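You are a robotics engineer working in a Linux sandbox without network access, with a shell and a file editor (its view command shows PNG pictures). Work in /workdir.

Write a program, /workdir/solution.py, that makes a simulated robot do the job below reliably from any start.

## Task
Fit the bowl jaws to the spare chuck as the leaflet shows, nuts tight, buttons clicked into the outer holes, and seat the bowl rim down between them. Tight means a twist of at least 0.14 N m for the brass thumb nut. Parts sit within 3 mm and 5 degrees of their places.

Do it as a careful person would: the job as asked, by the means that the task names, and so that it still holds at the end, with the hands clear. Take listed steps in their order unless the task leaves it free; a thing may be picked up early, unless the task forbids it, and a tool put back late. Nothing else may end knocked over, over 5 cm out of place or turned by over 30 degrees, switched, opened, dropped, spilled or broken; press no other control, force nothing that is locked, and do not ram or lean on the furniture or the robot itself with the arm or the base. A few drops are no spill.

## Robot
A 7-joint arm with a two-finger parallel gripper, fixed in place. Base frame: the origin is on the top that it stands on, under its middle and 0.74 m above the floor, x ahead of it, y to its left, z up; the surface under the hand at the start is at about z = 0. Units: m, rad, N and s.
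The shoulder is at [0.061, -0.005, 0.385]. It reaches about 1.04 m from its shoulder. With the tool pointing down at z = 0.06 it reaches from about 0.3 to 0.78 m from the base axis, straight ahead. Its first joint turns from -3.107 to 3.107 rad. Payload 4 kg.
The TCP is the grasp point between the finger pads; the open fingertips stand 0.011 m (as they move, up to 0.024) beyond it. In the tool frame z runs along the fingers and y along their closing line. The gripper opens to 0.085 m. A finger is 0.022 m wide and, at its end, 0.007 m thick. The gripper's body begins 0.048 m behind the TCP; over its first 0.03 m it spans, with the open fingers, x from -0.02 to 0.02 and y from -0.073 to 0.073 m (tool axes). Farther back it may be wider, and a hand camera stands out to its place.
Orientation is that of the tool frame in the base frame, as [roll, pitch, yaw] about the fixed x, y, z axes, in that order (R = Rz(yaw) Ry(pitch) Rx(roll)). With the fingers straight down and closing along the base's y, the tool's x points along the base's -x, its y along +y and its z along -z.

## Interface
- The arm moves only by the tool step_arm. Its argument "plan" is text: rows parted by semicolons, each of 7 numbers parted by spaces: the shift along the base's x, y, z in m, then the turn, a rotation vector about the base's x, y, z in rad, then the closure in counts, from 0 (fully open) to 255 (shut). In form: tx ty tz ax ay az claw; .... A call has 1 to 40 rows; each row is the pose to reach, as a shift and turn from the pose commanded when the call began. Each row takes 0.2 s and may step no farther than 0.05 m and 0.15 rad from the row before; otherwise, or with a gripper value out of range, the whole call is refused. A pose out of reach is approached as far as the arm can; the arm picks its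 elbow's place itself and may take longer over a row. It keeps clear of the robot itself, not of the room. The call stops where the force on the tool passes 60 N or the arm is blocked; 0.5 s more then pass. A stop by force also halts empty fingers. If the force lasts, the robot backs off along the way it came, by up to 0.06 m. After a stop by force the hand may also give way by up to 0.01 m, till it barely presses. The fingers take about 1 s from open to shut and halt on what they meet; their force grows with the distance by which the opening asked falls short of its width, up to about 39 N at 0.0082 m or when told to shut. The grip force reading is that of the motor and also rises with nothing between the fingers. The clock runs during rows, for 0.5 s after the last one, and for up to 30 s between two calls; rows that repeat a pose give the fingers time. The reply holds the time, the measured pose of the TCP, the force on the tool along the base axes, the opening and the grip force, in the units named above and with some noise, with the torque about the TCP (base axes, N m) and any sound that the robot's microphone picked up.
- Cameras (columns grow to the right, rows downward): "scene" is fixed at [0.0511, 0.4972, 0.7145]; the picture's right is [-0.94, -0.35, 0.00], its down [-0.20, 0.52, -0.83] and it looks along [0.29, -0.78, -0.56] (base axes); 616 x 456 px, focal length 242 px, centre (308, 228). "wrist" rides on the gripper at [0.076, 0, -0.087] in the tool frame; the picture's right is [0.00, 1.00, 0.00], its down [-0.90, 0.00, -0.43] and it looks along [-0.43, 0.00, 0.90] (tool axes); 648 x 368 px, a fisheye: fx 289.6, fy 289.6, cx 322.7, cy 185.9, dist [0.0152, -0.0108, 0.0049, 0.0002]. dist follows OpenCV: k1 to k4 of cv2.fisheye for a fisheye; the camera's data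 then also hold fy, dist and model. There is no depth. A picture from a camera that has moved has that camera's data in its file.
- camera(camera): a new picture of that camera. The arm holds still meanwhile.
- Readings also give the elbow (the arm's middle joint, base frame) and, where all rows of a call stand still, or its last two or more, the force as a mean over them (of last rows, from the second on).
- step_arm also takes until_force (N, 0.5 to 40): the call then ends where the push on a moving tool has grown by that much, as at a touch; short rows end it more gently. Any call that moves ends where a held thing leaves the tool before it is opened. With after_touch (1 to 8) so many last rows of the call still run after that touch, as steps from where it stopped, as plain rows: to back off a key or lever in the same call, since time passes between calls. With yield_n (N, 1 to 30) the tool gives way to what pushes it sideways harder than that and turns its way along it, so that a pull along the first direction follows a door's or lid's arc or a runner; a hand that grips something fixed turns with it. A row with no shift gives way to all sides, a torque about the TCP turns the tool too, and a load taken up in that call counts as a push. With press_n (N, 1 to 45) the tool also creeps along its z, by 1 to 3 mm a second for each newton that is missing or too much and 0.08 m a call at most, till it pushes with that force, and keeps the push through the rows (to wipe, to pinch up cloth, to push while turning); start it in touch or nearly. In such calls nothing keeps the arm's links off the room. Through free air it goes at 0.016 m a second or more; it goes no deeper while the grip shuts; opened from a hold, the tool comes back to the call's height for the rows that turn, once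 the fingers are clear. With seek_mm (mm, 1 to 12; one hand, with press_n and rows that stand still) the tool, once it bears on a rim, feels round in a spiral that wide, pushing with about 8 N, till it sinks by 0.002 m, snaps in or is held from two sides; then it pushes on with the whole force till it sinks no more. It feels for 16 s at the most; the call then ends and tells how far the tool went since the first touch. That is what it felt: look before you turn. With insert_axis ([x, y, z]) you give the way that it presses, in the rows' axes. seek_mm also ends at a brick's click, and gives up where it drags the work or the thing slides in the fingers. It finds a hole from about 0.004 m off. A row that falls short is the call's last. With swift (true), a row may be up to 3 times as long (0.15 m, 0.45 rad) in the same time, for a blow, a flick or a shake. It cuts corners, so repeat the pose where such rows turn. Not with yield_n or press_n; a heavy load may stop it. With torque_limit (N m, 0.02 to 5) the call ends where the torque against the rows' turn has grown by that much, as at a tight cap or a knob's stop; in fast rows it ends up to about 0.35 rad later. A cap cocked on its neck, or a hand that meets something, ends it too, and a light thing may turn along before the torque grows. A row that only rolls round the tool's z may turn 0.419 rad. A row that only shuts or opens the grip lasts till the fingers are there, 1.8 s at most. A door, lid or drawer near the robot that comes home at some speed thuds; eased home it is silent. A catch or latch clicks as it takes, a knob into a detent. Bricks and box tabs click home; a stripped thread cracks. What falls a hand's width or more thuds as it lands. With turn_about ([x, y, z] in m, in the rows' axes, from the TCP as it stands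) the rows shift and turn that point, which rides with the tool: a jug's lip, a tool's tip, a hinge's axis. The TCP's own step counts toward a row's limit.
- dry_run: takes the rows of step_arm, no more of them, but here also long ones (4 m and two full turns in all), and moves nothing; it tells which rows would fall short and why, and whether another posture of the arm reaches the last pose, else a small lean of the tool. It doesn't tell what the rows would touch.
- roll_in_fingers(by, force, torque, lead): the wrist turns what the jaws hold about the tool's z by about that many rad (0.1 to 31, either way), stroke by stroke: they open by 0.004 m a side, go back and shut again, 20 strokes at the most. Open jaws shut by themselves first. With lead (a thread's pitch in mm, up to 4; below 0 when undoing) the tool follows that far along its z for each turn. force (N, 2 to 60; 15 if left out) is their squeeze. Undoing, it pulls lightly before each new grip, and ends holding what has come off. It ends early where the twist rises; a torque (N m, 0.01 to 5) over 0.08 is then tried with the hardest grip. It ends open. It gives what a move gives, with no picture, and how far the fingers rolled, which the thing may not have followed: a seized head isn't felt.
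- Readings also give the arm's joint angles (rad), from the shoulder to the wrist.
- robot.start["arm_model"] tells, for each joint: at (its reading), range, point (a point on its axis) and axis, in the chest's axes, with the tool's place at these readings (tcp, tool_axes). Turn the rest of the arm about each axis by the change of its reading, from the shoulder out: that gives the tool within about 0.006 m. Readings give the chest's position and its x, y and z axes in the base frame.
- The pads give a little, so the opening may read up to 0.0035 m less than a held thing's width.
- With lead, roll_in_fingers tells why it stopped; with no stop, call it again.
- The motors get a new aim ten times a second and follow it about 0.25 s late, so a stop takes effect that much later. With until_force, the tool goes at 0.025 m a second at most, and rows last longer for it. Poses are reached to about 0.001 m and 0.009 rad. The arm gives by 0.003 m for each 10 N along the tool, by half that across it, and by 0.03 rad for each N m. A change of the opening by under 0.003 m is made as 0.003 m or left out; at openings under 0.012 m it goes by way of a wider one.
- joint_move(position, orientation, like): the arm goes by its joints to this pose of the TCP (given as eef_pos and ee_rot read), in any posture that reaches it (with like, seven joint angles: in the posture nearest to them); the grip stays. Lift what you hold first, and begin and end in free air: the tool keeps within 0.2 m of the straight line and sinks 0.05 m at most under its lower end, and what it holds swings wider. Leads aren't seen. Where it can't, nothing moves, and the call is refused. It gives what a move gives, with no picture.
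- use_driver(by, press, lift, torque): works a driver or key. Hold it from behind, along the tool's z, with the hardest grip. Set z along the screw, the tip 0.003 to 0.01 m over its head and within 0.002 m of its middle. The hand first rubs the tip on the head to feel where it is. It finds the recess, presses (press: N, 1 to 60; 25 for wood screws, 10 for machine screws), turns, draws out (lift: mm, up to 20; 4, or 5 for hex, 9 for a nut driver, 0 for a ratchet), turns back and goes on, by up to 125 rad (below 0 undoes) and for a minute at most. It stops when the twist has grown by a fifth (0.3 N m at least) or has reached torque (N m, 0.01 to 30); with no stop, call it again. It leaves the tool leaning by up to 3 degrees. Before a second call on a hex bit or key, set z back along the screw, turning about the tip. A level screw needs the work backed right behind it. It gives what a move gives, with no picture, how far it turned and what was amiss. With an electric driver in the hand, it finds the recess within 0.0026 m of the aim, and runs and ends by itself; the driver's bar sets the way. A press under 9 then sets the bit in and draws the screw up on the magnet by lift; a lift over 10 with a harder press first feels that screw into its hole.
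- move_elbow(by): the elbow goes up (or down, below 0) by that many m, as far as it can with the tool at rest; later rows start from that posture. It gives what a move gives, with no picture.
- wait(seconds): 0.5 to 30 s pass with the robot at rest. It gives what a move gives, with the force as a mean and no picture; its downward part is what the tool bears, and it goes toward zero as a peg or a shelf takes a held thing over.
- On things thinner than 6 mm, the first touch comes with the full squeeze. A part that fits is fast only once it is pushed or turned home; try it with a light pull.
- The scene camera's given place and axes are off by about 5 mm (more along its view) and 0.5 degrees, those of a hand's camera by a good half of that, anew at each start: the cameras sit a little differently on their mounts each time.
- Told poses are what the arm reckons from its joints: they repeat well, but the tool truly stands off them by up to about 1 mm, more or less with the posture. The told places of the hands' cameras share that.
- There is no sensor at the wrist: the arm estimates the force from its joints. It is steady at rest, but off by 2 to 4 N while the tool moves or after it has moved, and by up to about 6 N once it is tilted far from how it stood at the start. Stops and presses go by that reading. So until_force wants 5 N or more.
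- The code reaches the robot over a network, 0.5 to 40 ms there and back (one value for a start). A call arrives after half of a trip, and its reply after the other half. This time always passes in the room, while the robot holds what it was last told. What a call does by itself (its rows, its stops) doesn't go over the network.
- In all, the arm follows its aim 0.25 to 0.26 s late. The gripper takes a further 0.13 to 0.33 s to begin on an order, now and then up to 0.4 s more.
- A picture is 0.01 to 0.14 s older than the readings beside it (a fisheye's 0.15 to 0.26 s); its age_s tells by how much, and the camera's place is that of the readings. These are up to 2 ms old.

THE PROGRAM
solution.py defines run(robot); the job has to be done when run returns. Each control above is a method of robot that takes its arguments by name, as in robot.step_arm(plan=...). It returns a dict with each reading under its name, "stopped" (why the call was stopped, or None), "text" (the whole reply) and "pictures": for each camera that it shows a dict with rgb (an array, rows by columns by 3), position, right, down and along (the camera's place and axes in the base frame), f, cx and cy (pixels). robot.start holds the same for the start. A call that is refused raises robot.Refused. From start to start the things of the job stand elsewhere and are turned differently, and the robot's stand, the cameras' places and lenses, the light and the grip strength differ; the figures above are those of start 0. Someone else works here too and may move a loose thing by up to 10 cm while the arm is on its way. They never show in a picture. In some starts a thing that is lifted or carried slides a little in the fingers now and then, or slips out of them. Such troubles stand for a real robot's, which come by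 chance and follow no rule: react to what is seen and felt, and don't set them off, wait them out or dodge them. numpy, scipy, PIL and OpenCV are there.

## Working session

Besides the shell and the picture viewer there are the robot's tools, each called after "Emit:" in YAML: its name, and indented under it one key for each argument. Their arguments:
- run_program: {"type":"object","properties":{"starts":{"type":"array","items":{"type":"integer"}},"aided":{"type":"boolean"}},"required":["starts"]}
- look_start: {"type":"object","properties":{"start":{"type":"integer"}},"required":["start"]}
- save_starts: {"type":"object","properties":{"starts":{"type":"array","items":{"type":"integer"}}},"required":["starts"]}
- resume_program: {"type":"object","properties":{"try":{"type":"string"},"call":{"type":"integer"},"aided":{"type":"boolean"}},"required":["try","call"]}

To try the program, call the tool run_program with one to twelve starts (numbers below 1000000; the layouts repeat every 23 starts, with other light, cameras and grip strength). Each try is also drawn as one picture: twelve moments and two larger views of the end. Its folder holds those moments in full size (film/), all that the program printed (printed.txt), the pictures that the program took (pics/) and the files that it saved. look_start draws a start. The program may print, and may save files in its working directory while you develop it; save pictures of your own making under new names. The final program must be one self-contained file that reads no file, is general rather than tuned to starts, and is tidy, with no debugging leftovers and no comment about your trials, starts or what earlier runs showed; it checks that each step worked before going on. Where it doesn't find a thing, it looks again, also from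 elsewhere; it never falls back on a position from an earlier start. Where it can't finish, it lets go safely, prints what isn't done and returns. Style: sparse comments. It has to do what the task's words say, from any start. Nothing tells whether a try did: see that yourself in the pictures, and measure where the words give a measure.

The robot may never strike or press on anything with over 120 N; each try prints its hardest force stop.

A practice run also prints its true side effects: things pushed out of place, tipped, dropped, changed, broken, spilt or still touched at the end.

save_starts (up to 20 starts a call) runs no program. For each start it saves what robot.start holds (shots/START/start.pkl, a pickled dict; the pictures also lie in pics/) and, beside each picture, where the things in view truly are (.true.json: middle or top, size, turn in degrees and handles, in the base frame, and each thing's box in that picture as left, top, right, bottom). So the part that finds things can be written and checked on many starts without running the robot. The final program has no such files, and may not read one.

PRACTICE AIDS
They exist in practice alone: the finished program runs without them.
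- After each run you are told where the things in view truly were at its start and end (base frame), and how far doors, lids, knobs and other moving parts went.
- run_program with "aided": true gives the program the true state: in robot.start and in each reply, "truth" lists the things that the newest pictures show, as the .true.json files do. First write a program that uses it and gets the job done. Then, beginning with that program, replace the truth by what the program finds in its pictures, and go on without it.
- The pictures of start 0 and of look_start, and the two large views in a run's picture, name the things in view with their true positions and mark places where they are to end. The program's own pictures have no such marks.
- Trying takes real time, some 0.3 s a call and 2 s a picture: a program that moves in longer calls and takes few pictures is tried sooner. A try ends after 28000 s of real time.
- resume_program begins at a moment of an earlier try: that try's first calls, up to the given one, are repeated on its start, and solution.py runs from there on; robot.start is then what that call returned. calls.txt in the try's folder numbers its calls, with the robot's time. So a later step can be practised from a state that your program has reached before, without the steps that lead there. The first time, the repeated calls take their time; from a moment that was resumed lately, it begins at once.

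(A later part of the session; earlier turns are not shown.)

```bash
cd /workdir/dev; ls; wc -l src/*; cat build.sh; cat src/a_geom.py src/b_arm.py
```

```text
G0.pkl
arm0.py
ba.py
base.py
build.sh
devwrap.py
ex1.py
ex10.py
ex2.py
ex3.py
ex4.py
ex5.py
ex6.py
ex7.py
ex8.py
ex9.py
exlib.py
expick.py
lib.py
notes.sh
plates.pkl
q.py
rooms.pkl
s1.py
s2.py
src
survey.py
tools.py
  126 src/a_geom.py
  149 src/b_arm.py
  217 src/c_view.py
  126 src/d_shapes.py
  153 src/e_find.py
   96 src/f_room.py
  163 src/g_plan.py
  401 src/h_job.py
 1431 total
#!/bin/bash
# build.sh [experiment.py] : dev build with the spy wrapper; build.sh final : the clean program
cd /workdir/dev
if [ "$1" = final ]; then cat src/*.py > ../solution.py; else cat src/*.py $@ devwrap.py > ../solution.py; fi
cat src/*.py > lib.py
python3 -m py_compile ../solution.py
"""Fits four jaw plates, four thumb nuts, eight buttons and a bowl to the spare chuck."""
import copy
import functools
import itertools
import math

import cv2
import numpy as np
from scipy.ndimage import gaussian_filter1d
from scipy.spatial import ConvexHull
from scipy.spatial.transform import Rotation

X, Y, Z = np.eye(3)
MM = 0.001
DEG = math.pi / 180

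# The parts, in metres. A plate's origin is the chuck's axis in its top face, y along its slide.
BOARD_Z = 0.018
FACE_Z, SLIDE_Z, STUD_Z = 0.0723, 0.080, 0.102
STUD_R, PIN_R, INNER_R, OUTER_R = 0.033, 0.050, 0.052, 0.065
PLATE_T, PLATE_IN, PLATE_OUT, HOLE_R = 0.010, 0.0182, 0.0767, 0.0036
PLATE_MID = np.array([0, (PLATE_IN + PLATE_OUT) / 2, 0])
DECK_Z = SLIDE_Z + PLATE_T
NUT_R, NUT_H, HEAD_H, BORE_R = 0.0098, 0.014, 0.0105, 0.0038
BUTTON_R, BUTTON_H, STEM, CROWN_R, CROWN_H = 0.008, 0.016, 0.009, 0.00605, 0.004
BOWL_R, BOWL_H, FOOT_R, FOOT_H = 0.0558, 0.056, 0.0216, 0.010
JAW_BOARD, BUTTON_BOARD = (0.135, 0.130), (0.105, 0.130)

FULL_GAP = 0.085


class Failed(Exception):
    """The job cannot go on."""


class Setback(Exception):
    """A step went wrong and may be tried again."""


def unit(v):
    v = np.asarray(v, float)
    return v / np.maximum(np.linalg.norm(v, axis=-1, keepdims=True), 1e-12)


def norm(v):
    return float(np.linalg.norm(v))


def cross(a, b):
    a, b = np.asarray(a, float), np.asarray(b, float)
    return a[..., [1, 2, 0]] * b[..., [2, 0, 1]] - a[..., [2, 0, 1]] * b[..., [1, 2, 0]]


def turn(v):
    return cv2.Rodrigues(np.array(v, float))[0]


def turn_of(R):
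    return Rotation.from_matrix(R).as_rotvec()


def squared(M):
    u, _, vt = np.linalg.svd(M)
    return u @ vt


def yawed(a):
    return turn(a * Z)


def heading(v):
    return math.atan2(v[1], v[0])


def toward(a):
    return np.array([math.cos(a), math.sin(a), 0.0])


def wrap(a, period=2 * math.pi):
    return (a + period / 2) % period - period / 2


def at_height(p, z):
    return np.array([p[0], p[1], z])


def apart(p, q):
    return math.hypot(p[0] - q[0], p[1] - q[1])


def hand_axes(side, lean=0.0):
    """Tool axes with the camera on the heading `side` and the fingers swung that way by `lean`."""
    return yawed(side) @ turn(-lean * Y) @ np.diag([1.0, -1.0, -1.0])


def tip_length(gap):
    """How far the fingertips stand beyond the TCP at this opening."""
    return math.sqrt(0.0575 ** 2 - (gap / 2 - 0.0055) ** 2) - 0.033


class Pose:
    def __init__(self, p, R=None):
        self.p = np.array(p, float)
        self.R = np.eye(3) if R is None else np.array(R, float)

    def __call__(self, points):
        return np.asarray(points, float) @ self.R.T + self.p

    def __matmul__(self, other):
        return Pose(self(other.p), self.R @ other.R)

    def inv(self):
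        return Pose(-self.R.T @ self.p, self.R.T)

    def shifted(self, d):
        return Pose(self.p + d, self.R)

    def blend(self, other, s):
        return Pose(self.p + s * (other.p - self.p), turn(s * turn_of(other.R @ self.R.T)) @ self.R)

    @property
    def tilt(self):
        return math.acos(min(1.0, abs(self.R[2, 2])))


NOMINAL_MOUNT = Pose([0.0762, 0, -0.087], squared(np.array([[0, 1, 0], [-0.9026, 0, -0.4304], [-0.4304, 0, 0.9026]]).T))


class Kinematics:
    def __init__(self, start):
        model = start['arm_model']
        chest = Pose(start['chest position'], np.array(start['chest axes']).T)
        self.rest = np.array(model['at'])
        self.low, self.high = np.array(model['range']).T
        self.points = chest(model['point'])
        self.axes = unit(model['axis']) @ chest.R.T
        self.tool = chest @ Pose(model['tcp'], squared(np.array(model['tool_axes']).T))
        self.shoulder = at_height(self.points[0], self.points[1][2])
        self.upper = norm(self.points[3] - self.points[1])
        self.fore = norm(self.points[5] - self.points[3])
        self.hand = norm(self.tool.p - self.points[5])

    def forward(self, q):
        R, t = np.eye(3), np.zeros(3)
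        points, axes = [], []
        for point, axis, angle in zip(self.points, self.axes, q - self.rest):
            points.append(R @ point + t)
            axes.append(R @ axis)
            R = R @ turn(axis * angle)
            t = points[-1] - R @ point
        return Pose(t, R) @ self.tool, np.array(points), np.array(axes)

    def azimuth(self, p):
        return heading(p - self.shoulder)

    def span(self, pose):
        return norm(pose.p - pose.R[:, 2] * self.hand - self.shoulder)

    def in_span(self, pose):
        return 0.256 < self.span(pose) < self.upper + self.fore - 0.008

    def solve(self, pose, q):
        """Joint angles for this pose near q, with the third joint kept."""
        q, free = q.copy(), [0, 1, 3, 4, 5, 6]
        for _ in range(25):
            now, points, axes = self.forward(q)
            miss = np.r_[pose.p - now.p, 0.3 * turn_of(pose.R @ now.R.T)]
            if norm(miss) < 3e-4:
                q[6] = wrap(q[6])
                return q
            J = np.c_[cross(axes, now.p - points), 0.3 * axes].T[:, free]
            step = np.linalg.solve(J.T @ J + 1e-5 * np.eye(6), J.T @ miss)
            q[free] += step * min(1.0, 0.5 / np.abs(step).max())
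        return None

    def posture(self, pose):
        """An elbow-up posture with room in every joint, or None."""
        if not self.in_span(pose):
            return None
        wrist = pose.p - pose.R[:, 2] * self.hand - self.shoulder
        a, b, d = self.upper, self.fore, norm(wrist)
        bend = math.pi - math.acos((a * a + b * b - d * d) / (2 * a * b))
        lift = math.acos(wrist[2] / d) - math.acos((a * a + d * d - b * b) / (2 * a * d))
        swing = heading(wrist)
        pitch = math.pi - math.asin(np.clip(pose.R[:, 2] @ toward(swing), -1, 1))
        seed = np.array([swing, lift, 0, bend, 0, pitch - lift - bend, wrap(heading(pose.R[:, 0]) - swing)])
        for swivel in (0, 0.3, -0.3, 0.6, -0.6):
            seed[2] = swivel
            q = self.solve(pose, seed)
            room = np.array([0.1, 0.1, 0.1, 0.02, 0.1, 0.05, 0.12])
            if q is not None and np.all(q > self.low + room) and np.all(q < self.high - room):
                return q
        return None


class Arm:
    """Moves the robot, and keeps its readings and the pose that it was last sent to."""

    def __init__(self, robot):
        self.robot = robot
        self.kin = Kinematics(robot.start)
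        self.mount = NOMINAL_MOUNT
        self.claw = 0
        self.read(robot.start)

    def read(self, reply, aim=None):
        self.reply = reply
        self.pose = Pose(reply['eef_pos'], Rotation.from_euler('xyz', reply['ee_rot']).as_matrix())
        self.q = np.array(reply['joint angles'], float)
        self.gap = reply['finger_gap']
        self.force = np.array(reply['contact_force'], float)
        self.stopped = reply['stopped']
        self.text = reply['text']
        self.aim = aim if aim is not None and not self.stopped else self.pose
        if norm(self.aim.p - self.pose.p) > 2 * MM + 0.4 * MM * norm(self.force):
            self.aim = self.pose

    def send(self, poses, **options):
        rows = (np.r_[p.p - self.aim.p, turn_of(p.R @ self.aim.R.T)] for p in poses)
        plan = '; '.join(' '.join('%.5f' % v for v in row) + ' %d' % self.claw for row in rows)
        self.read(self.robot.step_arm(plan=plan, **options), None if 'press_n' in options else poses[-1])

    def path(self, goals, step):
        poses, last = [], self.aim
        for goal in goals:
            n = max(1, math.ceil(max(norm(goal.p - last.p) / step, norm(turn_of(goal.R @ last.R.T)) / 0.12)))
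            poses += [last.blend(goal, (i + 1) / n) for i in range(n)]
            last = goal
        return poses

    def move(self, *goals, step=0.03, rest=1, **options):
        """Straight lines through the goals. Tells whether the arm got there unstopped."""
        poses = self.path(goals, step) + [goals[-1]] * rest
        for i in range(0, len(poses), 40):
            self.send(poses[i:i + 40], **options)
            if self.stopped:
                return False
        return True

    def shift(self, d, **options):
        return self.move(self.aim.shifted(d), **options)

    def settle(self, goal):
        """Makes up for a miss that is larger than the joints' smallest steps."""
        for _ in range(2):
            miss = goal.p - self.pose.p
            if norm(miss) > 0.75 * MM and not self.stopped:
                self.shift(0.7 * miss)

    def swing(self, goal):
        """A move by the joints, which also sets the elbow upright."""
        q = self.kin.posture(goal)
        if q is None:
            raise Failed('a pose is out of reach')
        rpy = Rotation.from_matrix(goal.R).as_euler('xyz')
        try:
            self.read(self.robot.joint_move(position=goal.p.tolist(), orientation=rpy.tolist(), like=q.tolist()), goal)
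        except self.robot.Refused as why:
            raise Failed('a move was refused: %s' % why)

    def grip(self, gap):
        self.claw = int(np.clip(round(255 * (1 - gap / FULL_GAP)), 0, 255))
        self.send([self.aim] * 3)

    def roll(self, by, torque):
        """Screws what is between the fingers down; they end open."""
        self.read(self.robot.roll_in_fingers(by=by, lead=1.0, torque=torque))
        self.claw = round(255 * (1 - self.gap / FULL_GAP))

    def pause(self, seconds=0.5):
        self.read(self.robot.wait(seconds=seconds), self.aim)

    def look(self):
        picture = self.robot.camera(camera='wrist')['pictures']['wrist']
        return View(picture, self.mount, self.gap)
```

```bash
cd /workdir/dev; cat src/c_view.py src/d_shapes.py
```

```text
LIGHTER, DARKER = 1, -1


class View:
    """A wrist picture, placed by the tool's pose and the camera's true mount."""

    def __init__(self, picture, mount, gap):
        self.rgb = np.ascontiguousarray(picture['rgb'][..., :3], np.uint8)
        self.light = ((self.rgb / 255.0) ** 2.2).astype(np.float32)
        self.f = picture['f']
        self.centre = np.array([picture['cx'], picture['cy']])
        self.k = picture['dist']
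        self.size = np.array(self.rgb.shape[1::-1])
        told = Pose(picture['position'], squared(np.array([picture[k] for k in ('right', 'down', 'along')]).T))
        self.tool, self.gap = told @ NOMINAL_MOUNT.inv(), gap
        self.eye = self.tool @ mount
        self.clear = self.unhidden()

    def unhidden(self):
        """The pixels that show the room: neither the fingers nor the lens's rim."""
        hidden = np.zeros(self.rgb.shape[:2], np.uint8)
        h, t = self.gap / 2, tip_length(self.gap)
        pad = [(h, t), (h + 0.008, t), (h + 0.014, t - 0.02), (h + 0.014, t - 0.04), (h, t - 0.04)]
        links = [(h + 0.004, t - 0.04), (h + 0.03, t - 0.037), (max(h + 0.036, 0.055), t - 0.06),
                 (0.07, -0.085), (0.004, -0.085), (0.004, -0.07)]
        for side in (-1, 1):
            for width, outline in ((0.0115, pad), (0.02, links)):
                corners = [[x, side * y, z] for x in (-width, 0, width) for y, z in outline]
                cv2.fillConvexPoly(hidden, cv2.convexHull(self.project(self.tool(corners)).round().astype(np.int32)), 1)
        hidden = cv2.dilate(hidden, np.ones((5, 5), np.uint8))
        v, u = np.indices(hidden.shape)
        clear = (hidden == 0) & (np.hypot(u - self.centre[0], v - self.centre[1]) < 1.08 * self.f)
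        clear[:3] = clear[-22:] = clear[:, :3] = clear[:, -3:] = False
        return clear

    def blank(self, corners):
        """Leaves out what lies within the outline of these corners."""
        corners = np.vstack([np.linspace(a, b, 8) for a, b in itertools.combinations(corners, 2)])
        corners = corners[unit(corners - self.eye.p) @ self.eye.R[:, 2] > 0.1]
        if len(corners) > 2:
            mask = np.zeros(self.clear.shape, np.uint8)
            cv2.fillConvexPoly(mask, cv2.convexHull(self.project(corners).round().astype(np.int32)), 1)
            self.clear &= mask == 0

    def stretch(self, angle):
        a = angle * angle
        return 1 + a * (self.k[0] + a * (self.k[1] + a * (self.k[2] + a * self.k[3])))

    def project(self, points):
        q = (np.asarray(points, float) - self.eye.p) @ self.eye.R
        r = np.maximum(np.hypot(q[..., 0], q[..., 1]), 1e-12)
        angle = np.minimum(np.arctan2(r, q[..., 2]), 1.6)
        return self.centre + q[..., :2] * (self.f * angle * self.stretch(angle) / r)[..., None]

    def rays(self, uv):
        xy = (np.asarray(uv, float) - self.centre) / self.f
        r = np.maximum(np.linalg.norm(xy, axis=-1, keepdims=True), 1e-12)
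        angle = r
        for _ in range(5):
            angle = r / self.stretch(angle)
        return np.concatenate([xy * np.sin(angle) / r, np.cos(angle)], -1) @ self.eye.R.T

    def on_level(self, uv, z):
        d = self.rays(uv)
        return self.eye.p + d * ((z - self.eye.p[2]) / np.minimum(d[..., 2:], -1e-3))

    def sees(self, uv):
        at = np.clip(np.round(uv).astype(int), 0, self.size - 1)
        return self.clear[at[..., 1], at[..., 0]]

    def sample(self, image, uv):
        uv = uv.astype(np.float32)
        return cv2.remap(image, uv[..., 0], uv[..., 1], cv2.INTER_LINEAR, borderMode=cv2.BORDER_REPLICATE)

    def edges(self, points, outward, along, polarity, reach):
        """The picture's edge next to each model point: its place, normal and strength.

        Polarity tells how the outside differs: LIGHTER, DARKER or, if 0, in any way."""
        uv = self.project(points)
        tangent = unit(self.project(points + 1e-4 * along) - uv)
        normal = tangent[:, ::-1] * [-1, 1]
        normal *= np.where(np.sum((self.project(points + 1e-4 * outward) - uv) * normal, 1) < 0, -1, 1)[:, None]
        s = np.arange(-reach - 3, reach + 3.01, 0.25)
        across = uv[:, None] + normal[:, None] * s[:, None]
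        profile = sum(self.sample(self.light, across + k * tangent[:, None]) for k in (-0.8, 0, 0.8)) / 3
        slope = gaussian_filter1d(profile, 2.5, axis=1, order=1, mode='nearest') * 4
        level = gaussian_filter1d(profile.mean(2), 8, axis=1, mode='nearest')
        change = np.where(polarity[:, None] == 0, np.linalg.norm(slope, axis=2) / 1.7, polarity[:, None] * slope.mean(2))
        strength = change / np.sqrt(level + 0.01) * 115
        peak = (change >= np.roll(change, 1, 1)) & (change > np.roll(change, -1, 1)) & (np.abs(s) <= reach)
        score = np.where(peak, strength * np.exp(-0.5 * (s / reach) ** 2), 0)
        row, i = np.arange(len(uv)), np.clip(score.argmax(1), 1, len(s) - 2)
        a, b, c = change[row, i - 1], change[row, i], change[row, i + 1]
        offset = s[i] + 0.25 * np.clip(0.5 * (a - c) / np.minimum(a - 2 * b + c, -1e-9), -1, 1)
        weight = np.where(score[row, i] > 2.0, np.minimum(strength[row, i] / 12, 1), 0)
        return offset, normal, weight, self.sees(uv) & self.sees(uv + normal * offset[:, None])


class Plan:
    """Views redrawn as seen from straight above, true to scale at one height."""

    def __init__(self, views, centre, half, cell, z):
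        self.cell, n = cell, int(2 * half / cell)
        self.corner = at_height(centre, z) - [half, half, 0]
        self.places = self.corner + np.dstack([*np.indices((n, n))[::-1], np.zeros((n, n))]) * cell
        total, count = np.zeros((n, n, 3), np.float32), np.zeros((n, n), np.float32)
        for view in views:
            uv = view.project(self.places)
            seen = view.sees(uv)
            total += np.log(view.sample(view.light, uv) + 0.004) * seen[..., None]
            count += seen
        self.seen = count > 0
        log = total / np.maximum(count, 1)[..., None]
        self.shade, self.red, self.yellow = log.mean(2), log[..., 0] - log[..., 1], log[..., 1] - log[..., 2]

    def peaks(self, score, floor, spacing, most):
        """The cells of the best local maxima."""
        k = 2 * int(spacing / self.cell) + 1
        j, i = np.nonzero((score >= cv2.dilate(score, np.ones((k, k), np.uint8))) & (score > floor))
        return [(j[n], i[n]) for n in np.argsort(-score[j, i])[:most]]

    def mean(self, image, region):
        """The image's mean over the seen part of a sliding region, and the share seen."""
        kernel = (region / region.sum()).astype(np.float32)
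        share = cv2.filter2D(self.seen.astype(np.float32), -1, kernel, borderType=cv2.BORDER_CONSTANT)
        total = cv2.filter2D((image * self.seen).astype(np.float32), -1, kernel, borderType=cv2.BORDER_CONSTANT)
        return total / np.maximum(share, 0.02), share

    def search(self, image, regions, half, angles, grain, floor, most, share=0.75):
        """Poses at which the image is higher in the first of two regions than in the second."""
        g = np.arange(-int(half / self.cell), int(half / self.cell) + 1) * self.cell
        x, y = np.meshgrid(g, g)
        best, best_angle = np.zeros_like(self.shade), np.zeros_like(self.shade)
        for a in angles:
            pair = regions(x * math.cos(a) + y * math.sin(a), y * math.cos(a) - x * math.sin(a))
            (high, seen), (low, seen_too) = (self.mean(image, region) for region in pair)
            scatter = sum(self.mean(image ** 2, region)[0] for region in pair) - high ** 2 - low ** 2
            score = (high - low) / np.sqrt(np.abs(scatter) + grain ** 2) * (seen > share) * (seen_too > share / 2)
            best_angle[score > best] = a
            best = np.maximum(best, score)
        return [Pose(self.places[c], yawed(best_angle[c])) for c in self.peaks(best, floor, 0.6 * half, most)]


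def ring(centre, radius, n, polarity, arc=(0, 2 * math.pi)):
    """Model points of a level circle: place, outward normal, tangent and polarity in each row."""
    a = arc[0] + (np.arange(n) + 0.5) / n * (arc[1] - arc[0])
    out = np.stack([np.cos(a), np.sin(a), 0 * a], 1)
    return np.c_[centre + radius * out, out, cross(Z, out), np.full(n, polarity)]


def stroke(a, b, n, polarity, outward=None):
    """Model points of a straight edge; by default its outside is on the right."""
    a, b = np.array(a, float), np.array(b, float)
    along = unit(b - a)
    outward = cross(along, Z) if outward is None else outward
    places = a + 1.5 * MM * along + np.linspace(0, 1, n)[:, None] * (b - a - 3 * MM * along)
    return np.c_[places, np.tile(np.r_[outward, along, polarity], (n, 1))]


def facing(rows, eye):
    return np.sum((eye - rows[:, :3]) * rows[:, 3:6], 1) > 0


def outline(rows, eye, height):
    """The silhouette of a prism whose top edge is given."""
    rows = rows.copy()
    rows[facing(rows, eye), 2] -= height
    return rows


class Fit:
    """Lays a shape's edges onto one or more views.

    `loose` gives the spread allowed to the shape's shift and turn in the frame `axes` (0 holds it).
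    With `mount` the camera's place on the hand is fitted too."""

    def __init__(self, views, shape, pose, loose, reaches=(6, 4, 2.5, 1.5, 1.5), axes=None, mount=None, hide=None):
        self.pose, self.mount = pose, mount
        axes = np.eye(3) if axes is None else axes
        spread = np.r_[loose, [0.006] * 3 + [0.008] * 3 if mount else [0] * 6]
        free = spread > 0
        total = np.zeros(free.sum())
        for reach in reaches:
            found = [self.observe(view, shape, reach, axes, hide) for view in views]
            J, offset, weight = (np.concatenate(x) for x in zip(*found))
            J, prior = J[:, free], (0.5 / spread[free]) ** 2
            step = np.zeros(free.sum())
            for scale in reach * np.array([1, 0.7, 0.5, 0.35, 0.25, 0.25, 0.25]):
                w = weight / (1 + ((J @ step - offset) / max(scale, 0.35)) ** 2) ** 2
                step = np.linalg.solve(J.T @ (J * w[:, None]) + np.diag(prior), J.T @ (w * offset) - prior * total)
            total += step
            full = np.zeros(12)
            full[free] = step
            self.pose = Pose(self.pose.p + axes @ full[:3], turn(axes @ full[3:6]) @ self.pose.R)
            if mount:
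                self.mount = self.mount @ Pose(full[6:9], turn(full[9:]))
                for view in views:
                    view.eye = view.tool @ self.mount
        self.count = len(offset)
        self.match = float(np.sum((np.abs(J @ step - offset) < 0.7) & (weight > 0))) / max(self.count, 1)

    def observe(self, view, shape, reach, axes, hide):
        rows = shape(self.pose.inv()(view.eye.p))
        points, R = self.pose(rows[:, :3]), self.pose.R
        offset, normal, weight, seen = view.edges(points, rows[:, 3:6] @ R.T, rows[:, 6:9] @ R.T, rows[:, 9], reach)
        if hide:
            seen &= ~hide(view, points)
        uv = view.project(points)
        slope = np.stack([np.sum((view.project(points + 1e-5 * e) - uv) * normal, 1) / 1e-5 for e in np.eye(3)], 1)
        J = np.c_[slope @ axes, cross(points - self.pose.p, slope) @ axes,
                  -slope @ view.eye.R, -cross(points - view.eye.p, slope) @ view.eye.R]
        return J[seen], offset[seen], weight[seen]

    def holds(self, match, count):
        return self.match >= match and self.count >= count


HOLES = np.array([STUD_R * Y, PIN_R * Y] + [r * toward(math.pi / 2 + s * math.pi / 8)
                                            for r in (INNER_R, OUTER_R) for s in (-1, 1)])
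PLATE_CORNERS = np.array([[-0.0533, 0.0552, 0], [-0.0163, PLATE_IN, 0], [0.0163, PLATE_IN, 0], [0.0533, 0.0552, 0]])
PLATE_EDGE = np.vstack([stroke(a, b, n, 0) for a, b, n in zip(PLATE_CORNERS, PLATE_CORNERS[1:], (24, 16, 24))]
                       + [ring(0, PLATE_OUT, 50, 0, (48 * DEG, 132 * DEG))])
PLATE_HOLES = np.vstack([ring(hole, HOLE_R, 20, LIGHTER) for hole in HOLES])
SLIDE_CORNERS = np.array([[-0.011, 0.018, SLIDE_Z], [0.011, 0.018, SLIDE_Z], [0.011, 0.058, SLIDE_Z],
                          [-0.011, 0.058, SLIDE_Z]])
SLIDE_EDGES = [np.vstack([stroke(c[i], c[(i + 1) % 4], (12, 24)[i % 2], LIGHTER) for i in range(4)])
               for c in (SLIDE_CORNERS @ yawed(k * math.pi / 2).T for k in range(4))]
BOWL_PROFILE = np.array([(BOWL_R, -BOWL_H), (BOWL_R, -0.050), (0.0542, -0.042), (0.0511, -0.033), (0.0449, -0.024),
                         (0.0365, -0.016), (FOOT_R, -FOOT_H)])
# The leaflet's origin is the middle of its lower edge; y points to its back.
SHEET = np.array([[-0.21, 0, 0.006], [0.21, 0, 0.006], [0.21, 0.149, 0.265], [-0.21, 0.149, 0.265]])


def polygon(corners, n, polarity):
    return np.vstack([stroke(a, b, n, polarity) for a, b in zip(corners, np.roll(corners, -1, 0))])


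def rectangle(half, z):
    return np.array([[-1, -1, 0], [1, -1, 0], [1, 1, 0], [-1, 1, 0]]) * [*half, 0] + z * Z


def board_shape(half):
    edges = polygon(rectangle(half, BOARD_Z), 30, DARKER)
    return lambda eye: edges


def leaflet_shape(eye):
    return np.vstack([stroke(SHEET[i], SHEET[(i + 1) % 4], 30, DARKER) for i in (3, 0, 1)])


def plate_shape(eye):
    return np.vstack([PLATE_HOLES, PLATE_EDGE[~facing(PLATE_EDGE, eye)]])


def deck_shape(eye):
    """What stays to be seen of a plate on the chuck."""
    return np.vstack([PLATE_HOLES[40:], PLATE_EDGE[64:][~facing(PLATE_EDGE[64:], eye)]])


def chuck_shape(eye, slides=range(4)):
    parts = [outline(SLIDE_EDGES[k], eye, SLIDE_Z - FACE_Z) for k in slides]
    return np.vstack([ring(FACE_Z * Z, 0.0119, 40, LIGHTER)] + parts)


def turned_outline(profile, eye, n):
    """The silhouette of a convex turned body with these (radius, height) rings."""
    points = np.vstack([ring(z * Z, r, 48, 0)[:, :3] for r, z in profile])
    ahead = unit(points.mean(0) - eye)
    u = unit(cross(ahead, X + 0.3 * Y))
    flat = (points - eye) @ np.c_[u, cross(ahead, u)] / ((points - eye) @ ahead)[:, None]
    hull = cv2.convexHull(flat.astype(np.float32), returnPoints=False)[:, 0]
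    hull = np.r_[hull, hull[0]]
    run = np.r_[0, np.cumsum(np.linalg.norm(np.diff(flat[hull], axis=0), axis=1))]
    at = np.arange(n) / n * run[-1]
    places = np.stack([np.interp(at, run, points[hull, k]) for k in range(3)], 1)
    along = unit(np.roll(places, -1, 0) - np.roll(places, 1, 0))
    outward = unit(cross(along, places - eye))
    outward *= np.sign(np.sum(outward * (places - points.mean(0)), 1))[:, None]
    return np.c_[places, outward, along, np.zeros(n)]


def near_half(rows, eye):
    return rows[facing(rows, eye)]


def nut_shape(eye):
    head = turned_outline([(NUT_R, 0), (NUT_R, -HEAD_H)], eye, 44)
    return np.vstack([ring(0, BORE_R, 28, LIGHTER), near_half(ring(0, NUT_R, 36, 0), eye), head])


def button_shape(eye):
    profile = [(CROWN_R, 0), (BUTTON_R, -CROWN_H), (BUTTON_R, -BUTTON_H)]
    return np.vstack([near_half(ring(0, CROWN_R, 30, 0), eye), turned_outline(profile, eye, 60)])


def bowl_shape(eye):
    return np.vstack([ring(0, FOOT_R, 40, 0), turned_outline(BOWL_PROFILE, eye, 90)])


def turned_hull(profile, n=8):
    return np.vstack([ring(z * Z, r / math.cos(math.pi / n), n, 0)[:, :3] for r, z in profile])


class Kind:
    """A kind of part. Its origin lies in its top; `holds` are (middle, turn, width) of the ways to pinch it."""

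    def __init__(self, name, count, shape, hull, height, holds, depths, play):
        self.name, self.count, self.shape, self.hull, self.height = name, count, shape, hull, height
        self.holds, self.depths, self.play = holds, np.array(depths) * MM, play
        self.middle = holds[0][0]
        self.radius = max(apart(p, self.middle) for p in hull)


def round_holds(radius):
    return [(np.zeros(3), a * DEG, 2 * radius) for a in range(0, 360, 15)]


PLATE_RIM = np.vstack([PLATE_CORNERS, PLATE_EDGE[[12, 52, 68, 78, 89, 99, 109], :3], PLATE_MID])
PLATE_HOLDS = [(PLATE_MID, 0, PLATE_OUT - PLATE_IN)] + [
    (yawed(s * math.pi / 4) @ [s * 0.0385, 0.0365, 0], s * math.pi / 4, 0.0703) for s in (-1, 1)]
PLATE = Kind('jaw plate', 4, plate_shape, np.vstack([PLATE_RIM, PLATE_RIM - PLATE_T * Z]), PLATE_T,
             [(p, a + flip, w) for p, a, w in PLATE_HOLDS for flip in (0, math.pi)], (8.5, 7, 5.5, 4.5), 0.010)
NUT = Kind('thumb nut', 4, nut_shape, turned_hull([(NUT_R, 0), (NUT_R, -NUT_H)]), NUT_H,
           round_holds(0.0104), (11, 9, 6), 0.011)
BUTTON = Kind('button', 8, button_shape, turned_hull([(BUTTON_R, 0), (BUTTON_R, -BUTTON_H), (0.003, -BUTTON_H - STEM)]),
              BUTTON_H, round_holds(BUTTON_R), (12.5, 10), 0.012)
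BOWL = Kind('bowl', 1, bowl_shape, turned_hull([*BOWL_PROFILE[::2], (FOOT_R, 0)], 12), BOWL_H,
            round_holds(FOOT_R), (9, 7), 0.016)
KINDS = (PLATE, NUT, BUTTON, BOWL)


class Part:
    def __init__(self, kind, pose):
        self.kind, self.pose = kind, pose
        self.middle = pose(kind.middle)
        self.solid = solid(pose(kind.hull))


def solid(points):
    """The planes that bound these points."""
    return np.unique(ConvexHull(points).equations.round(6), axis=0)
```

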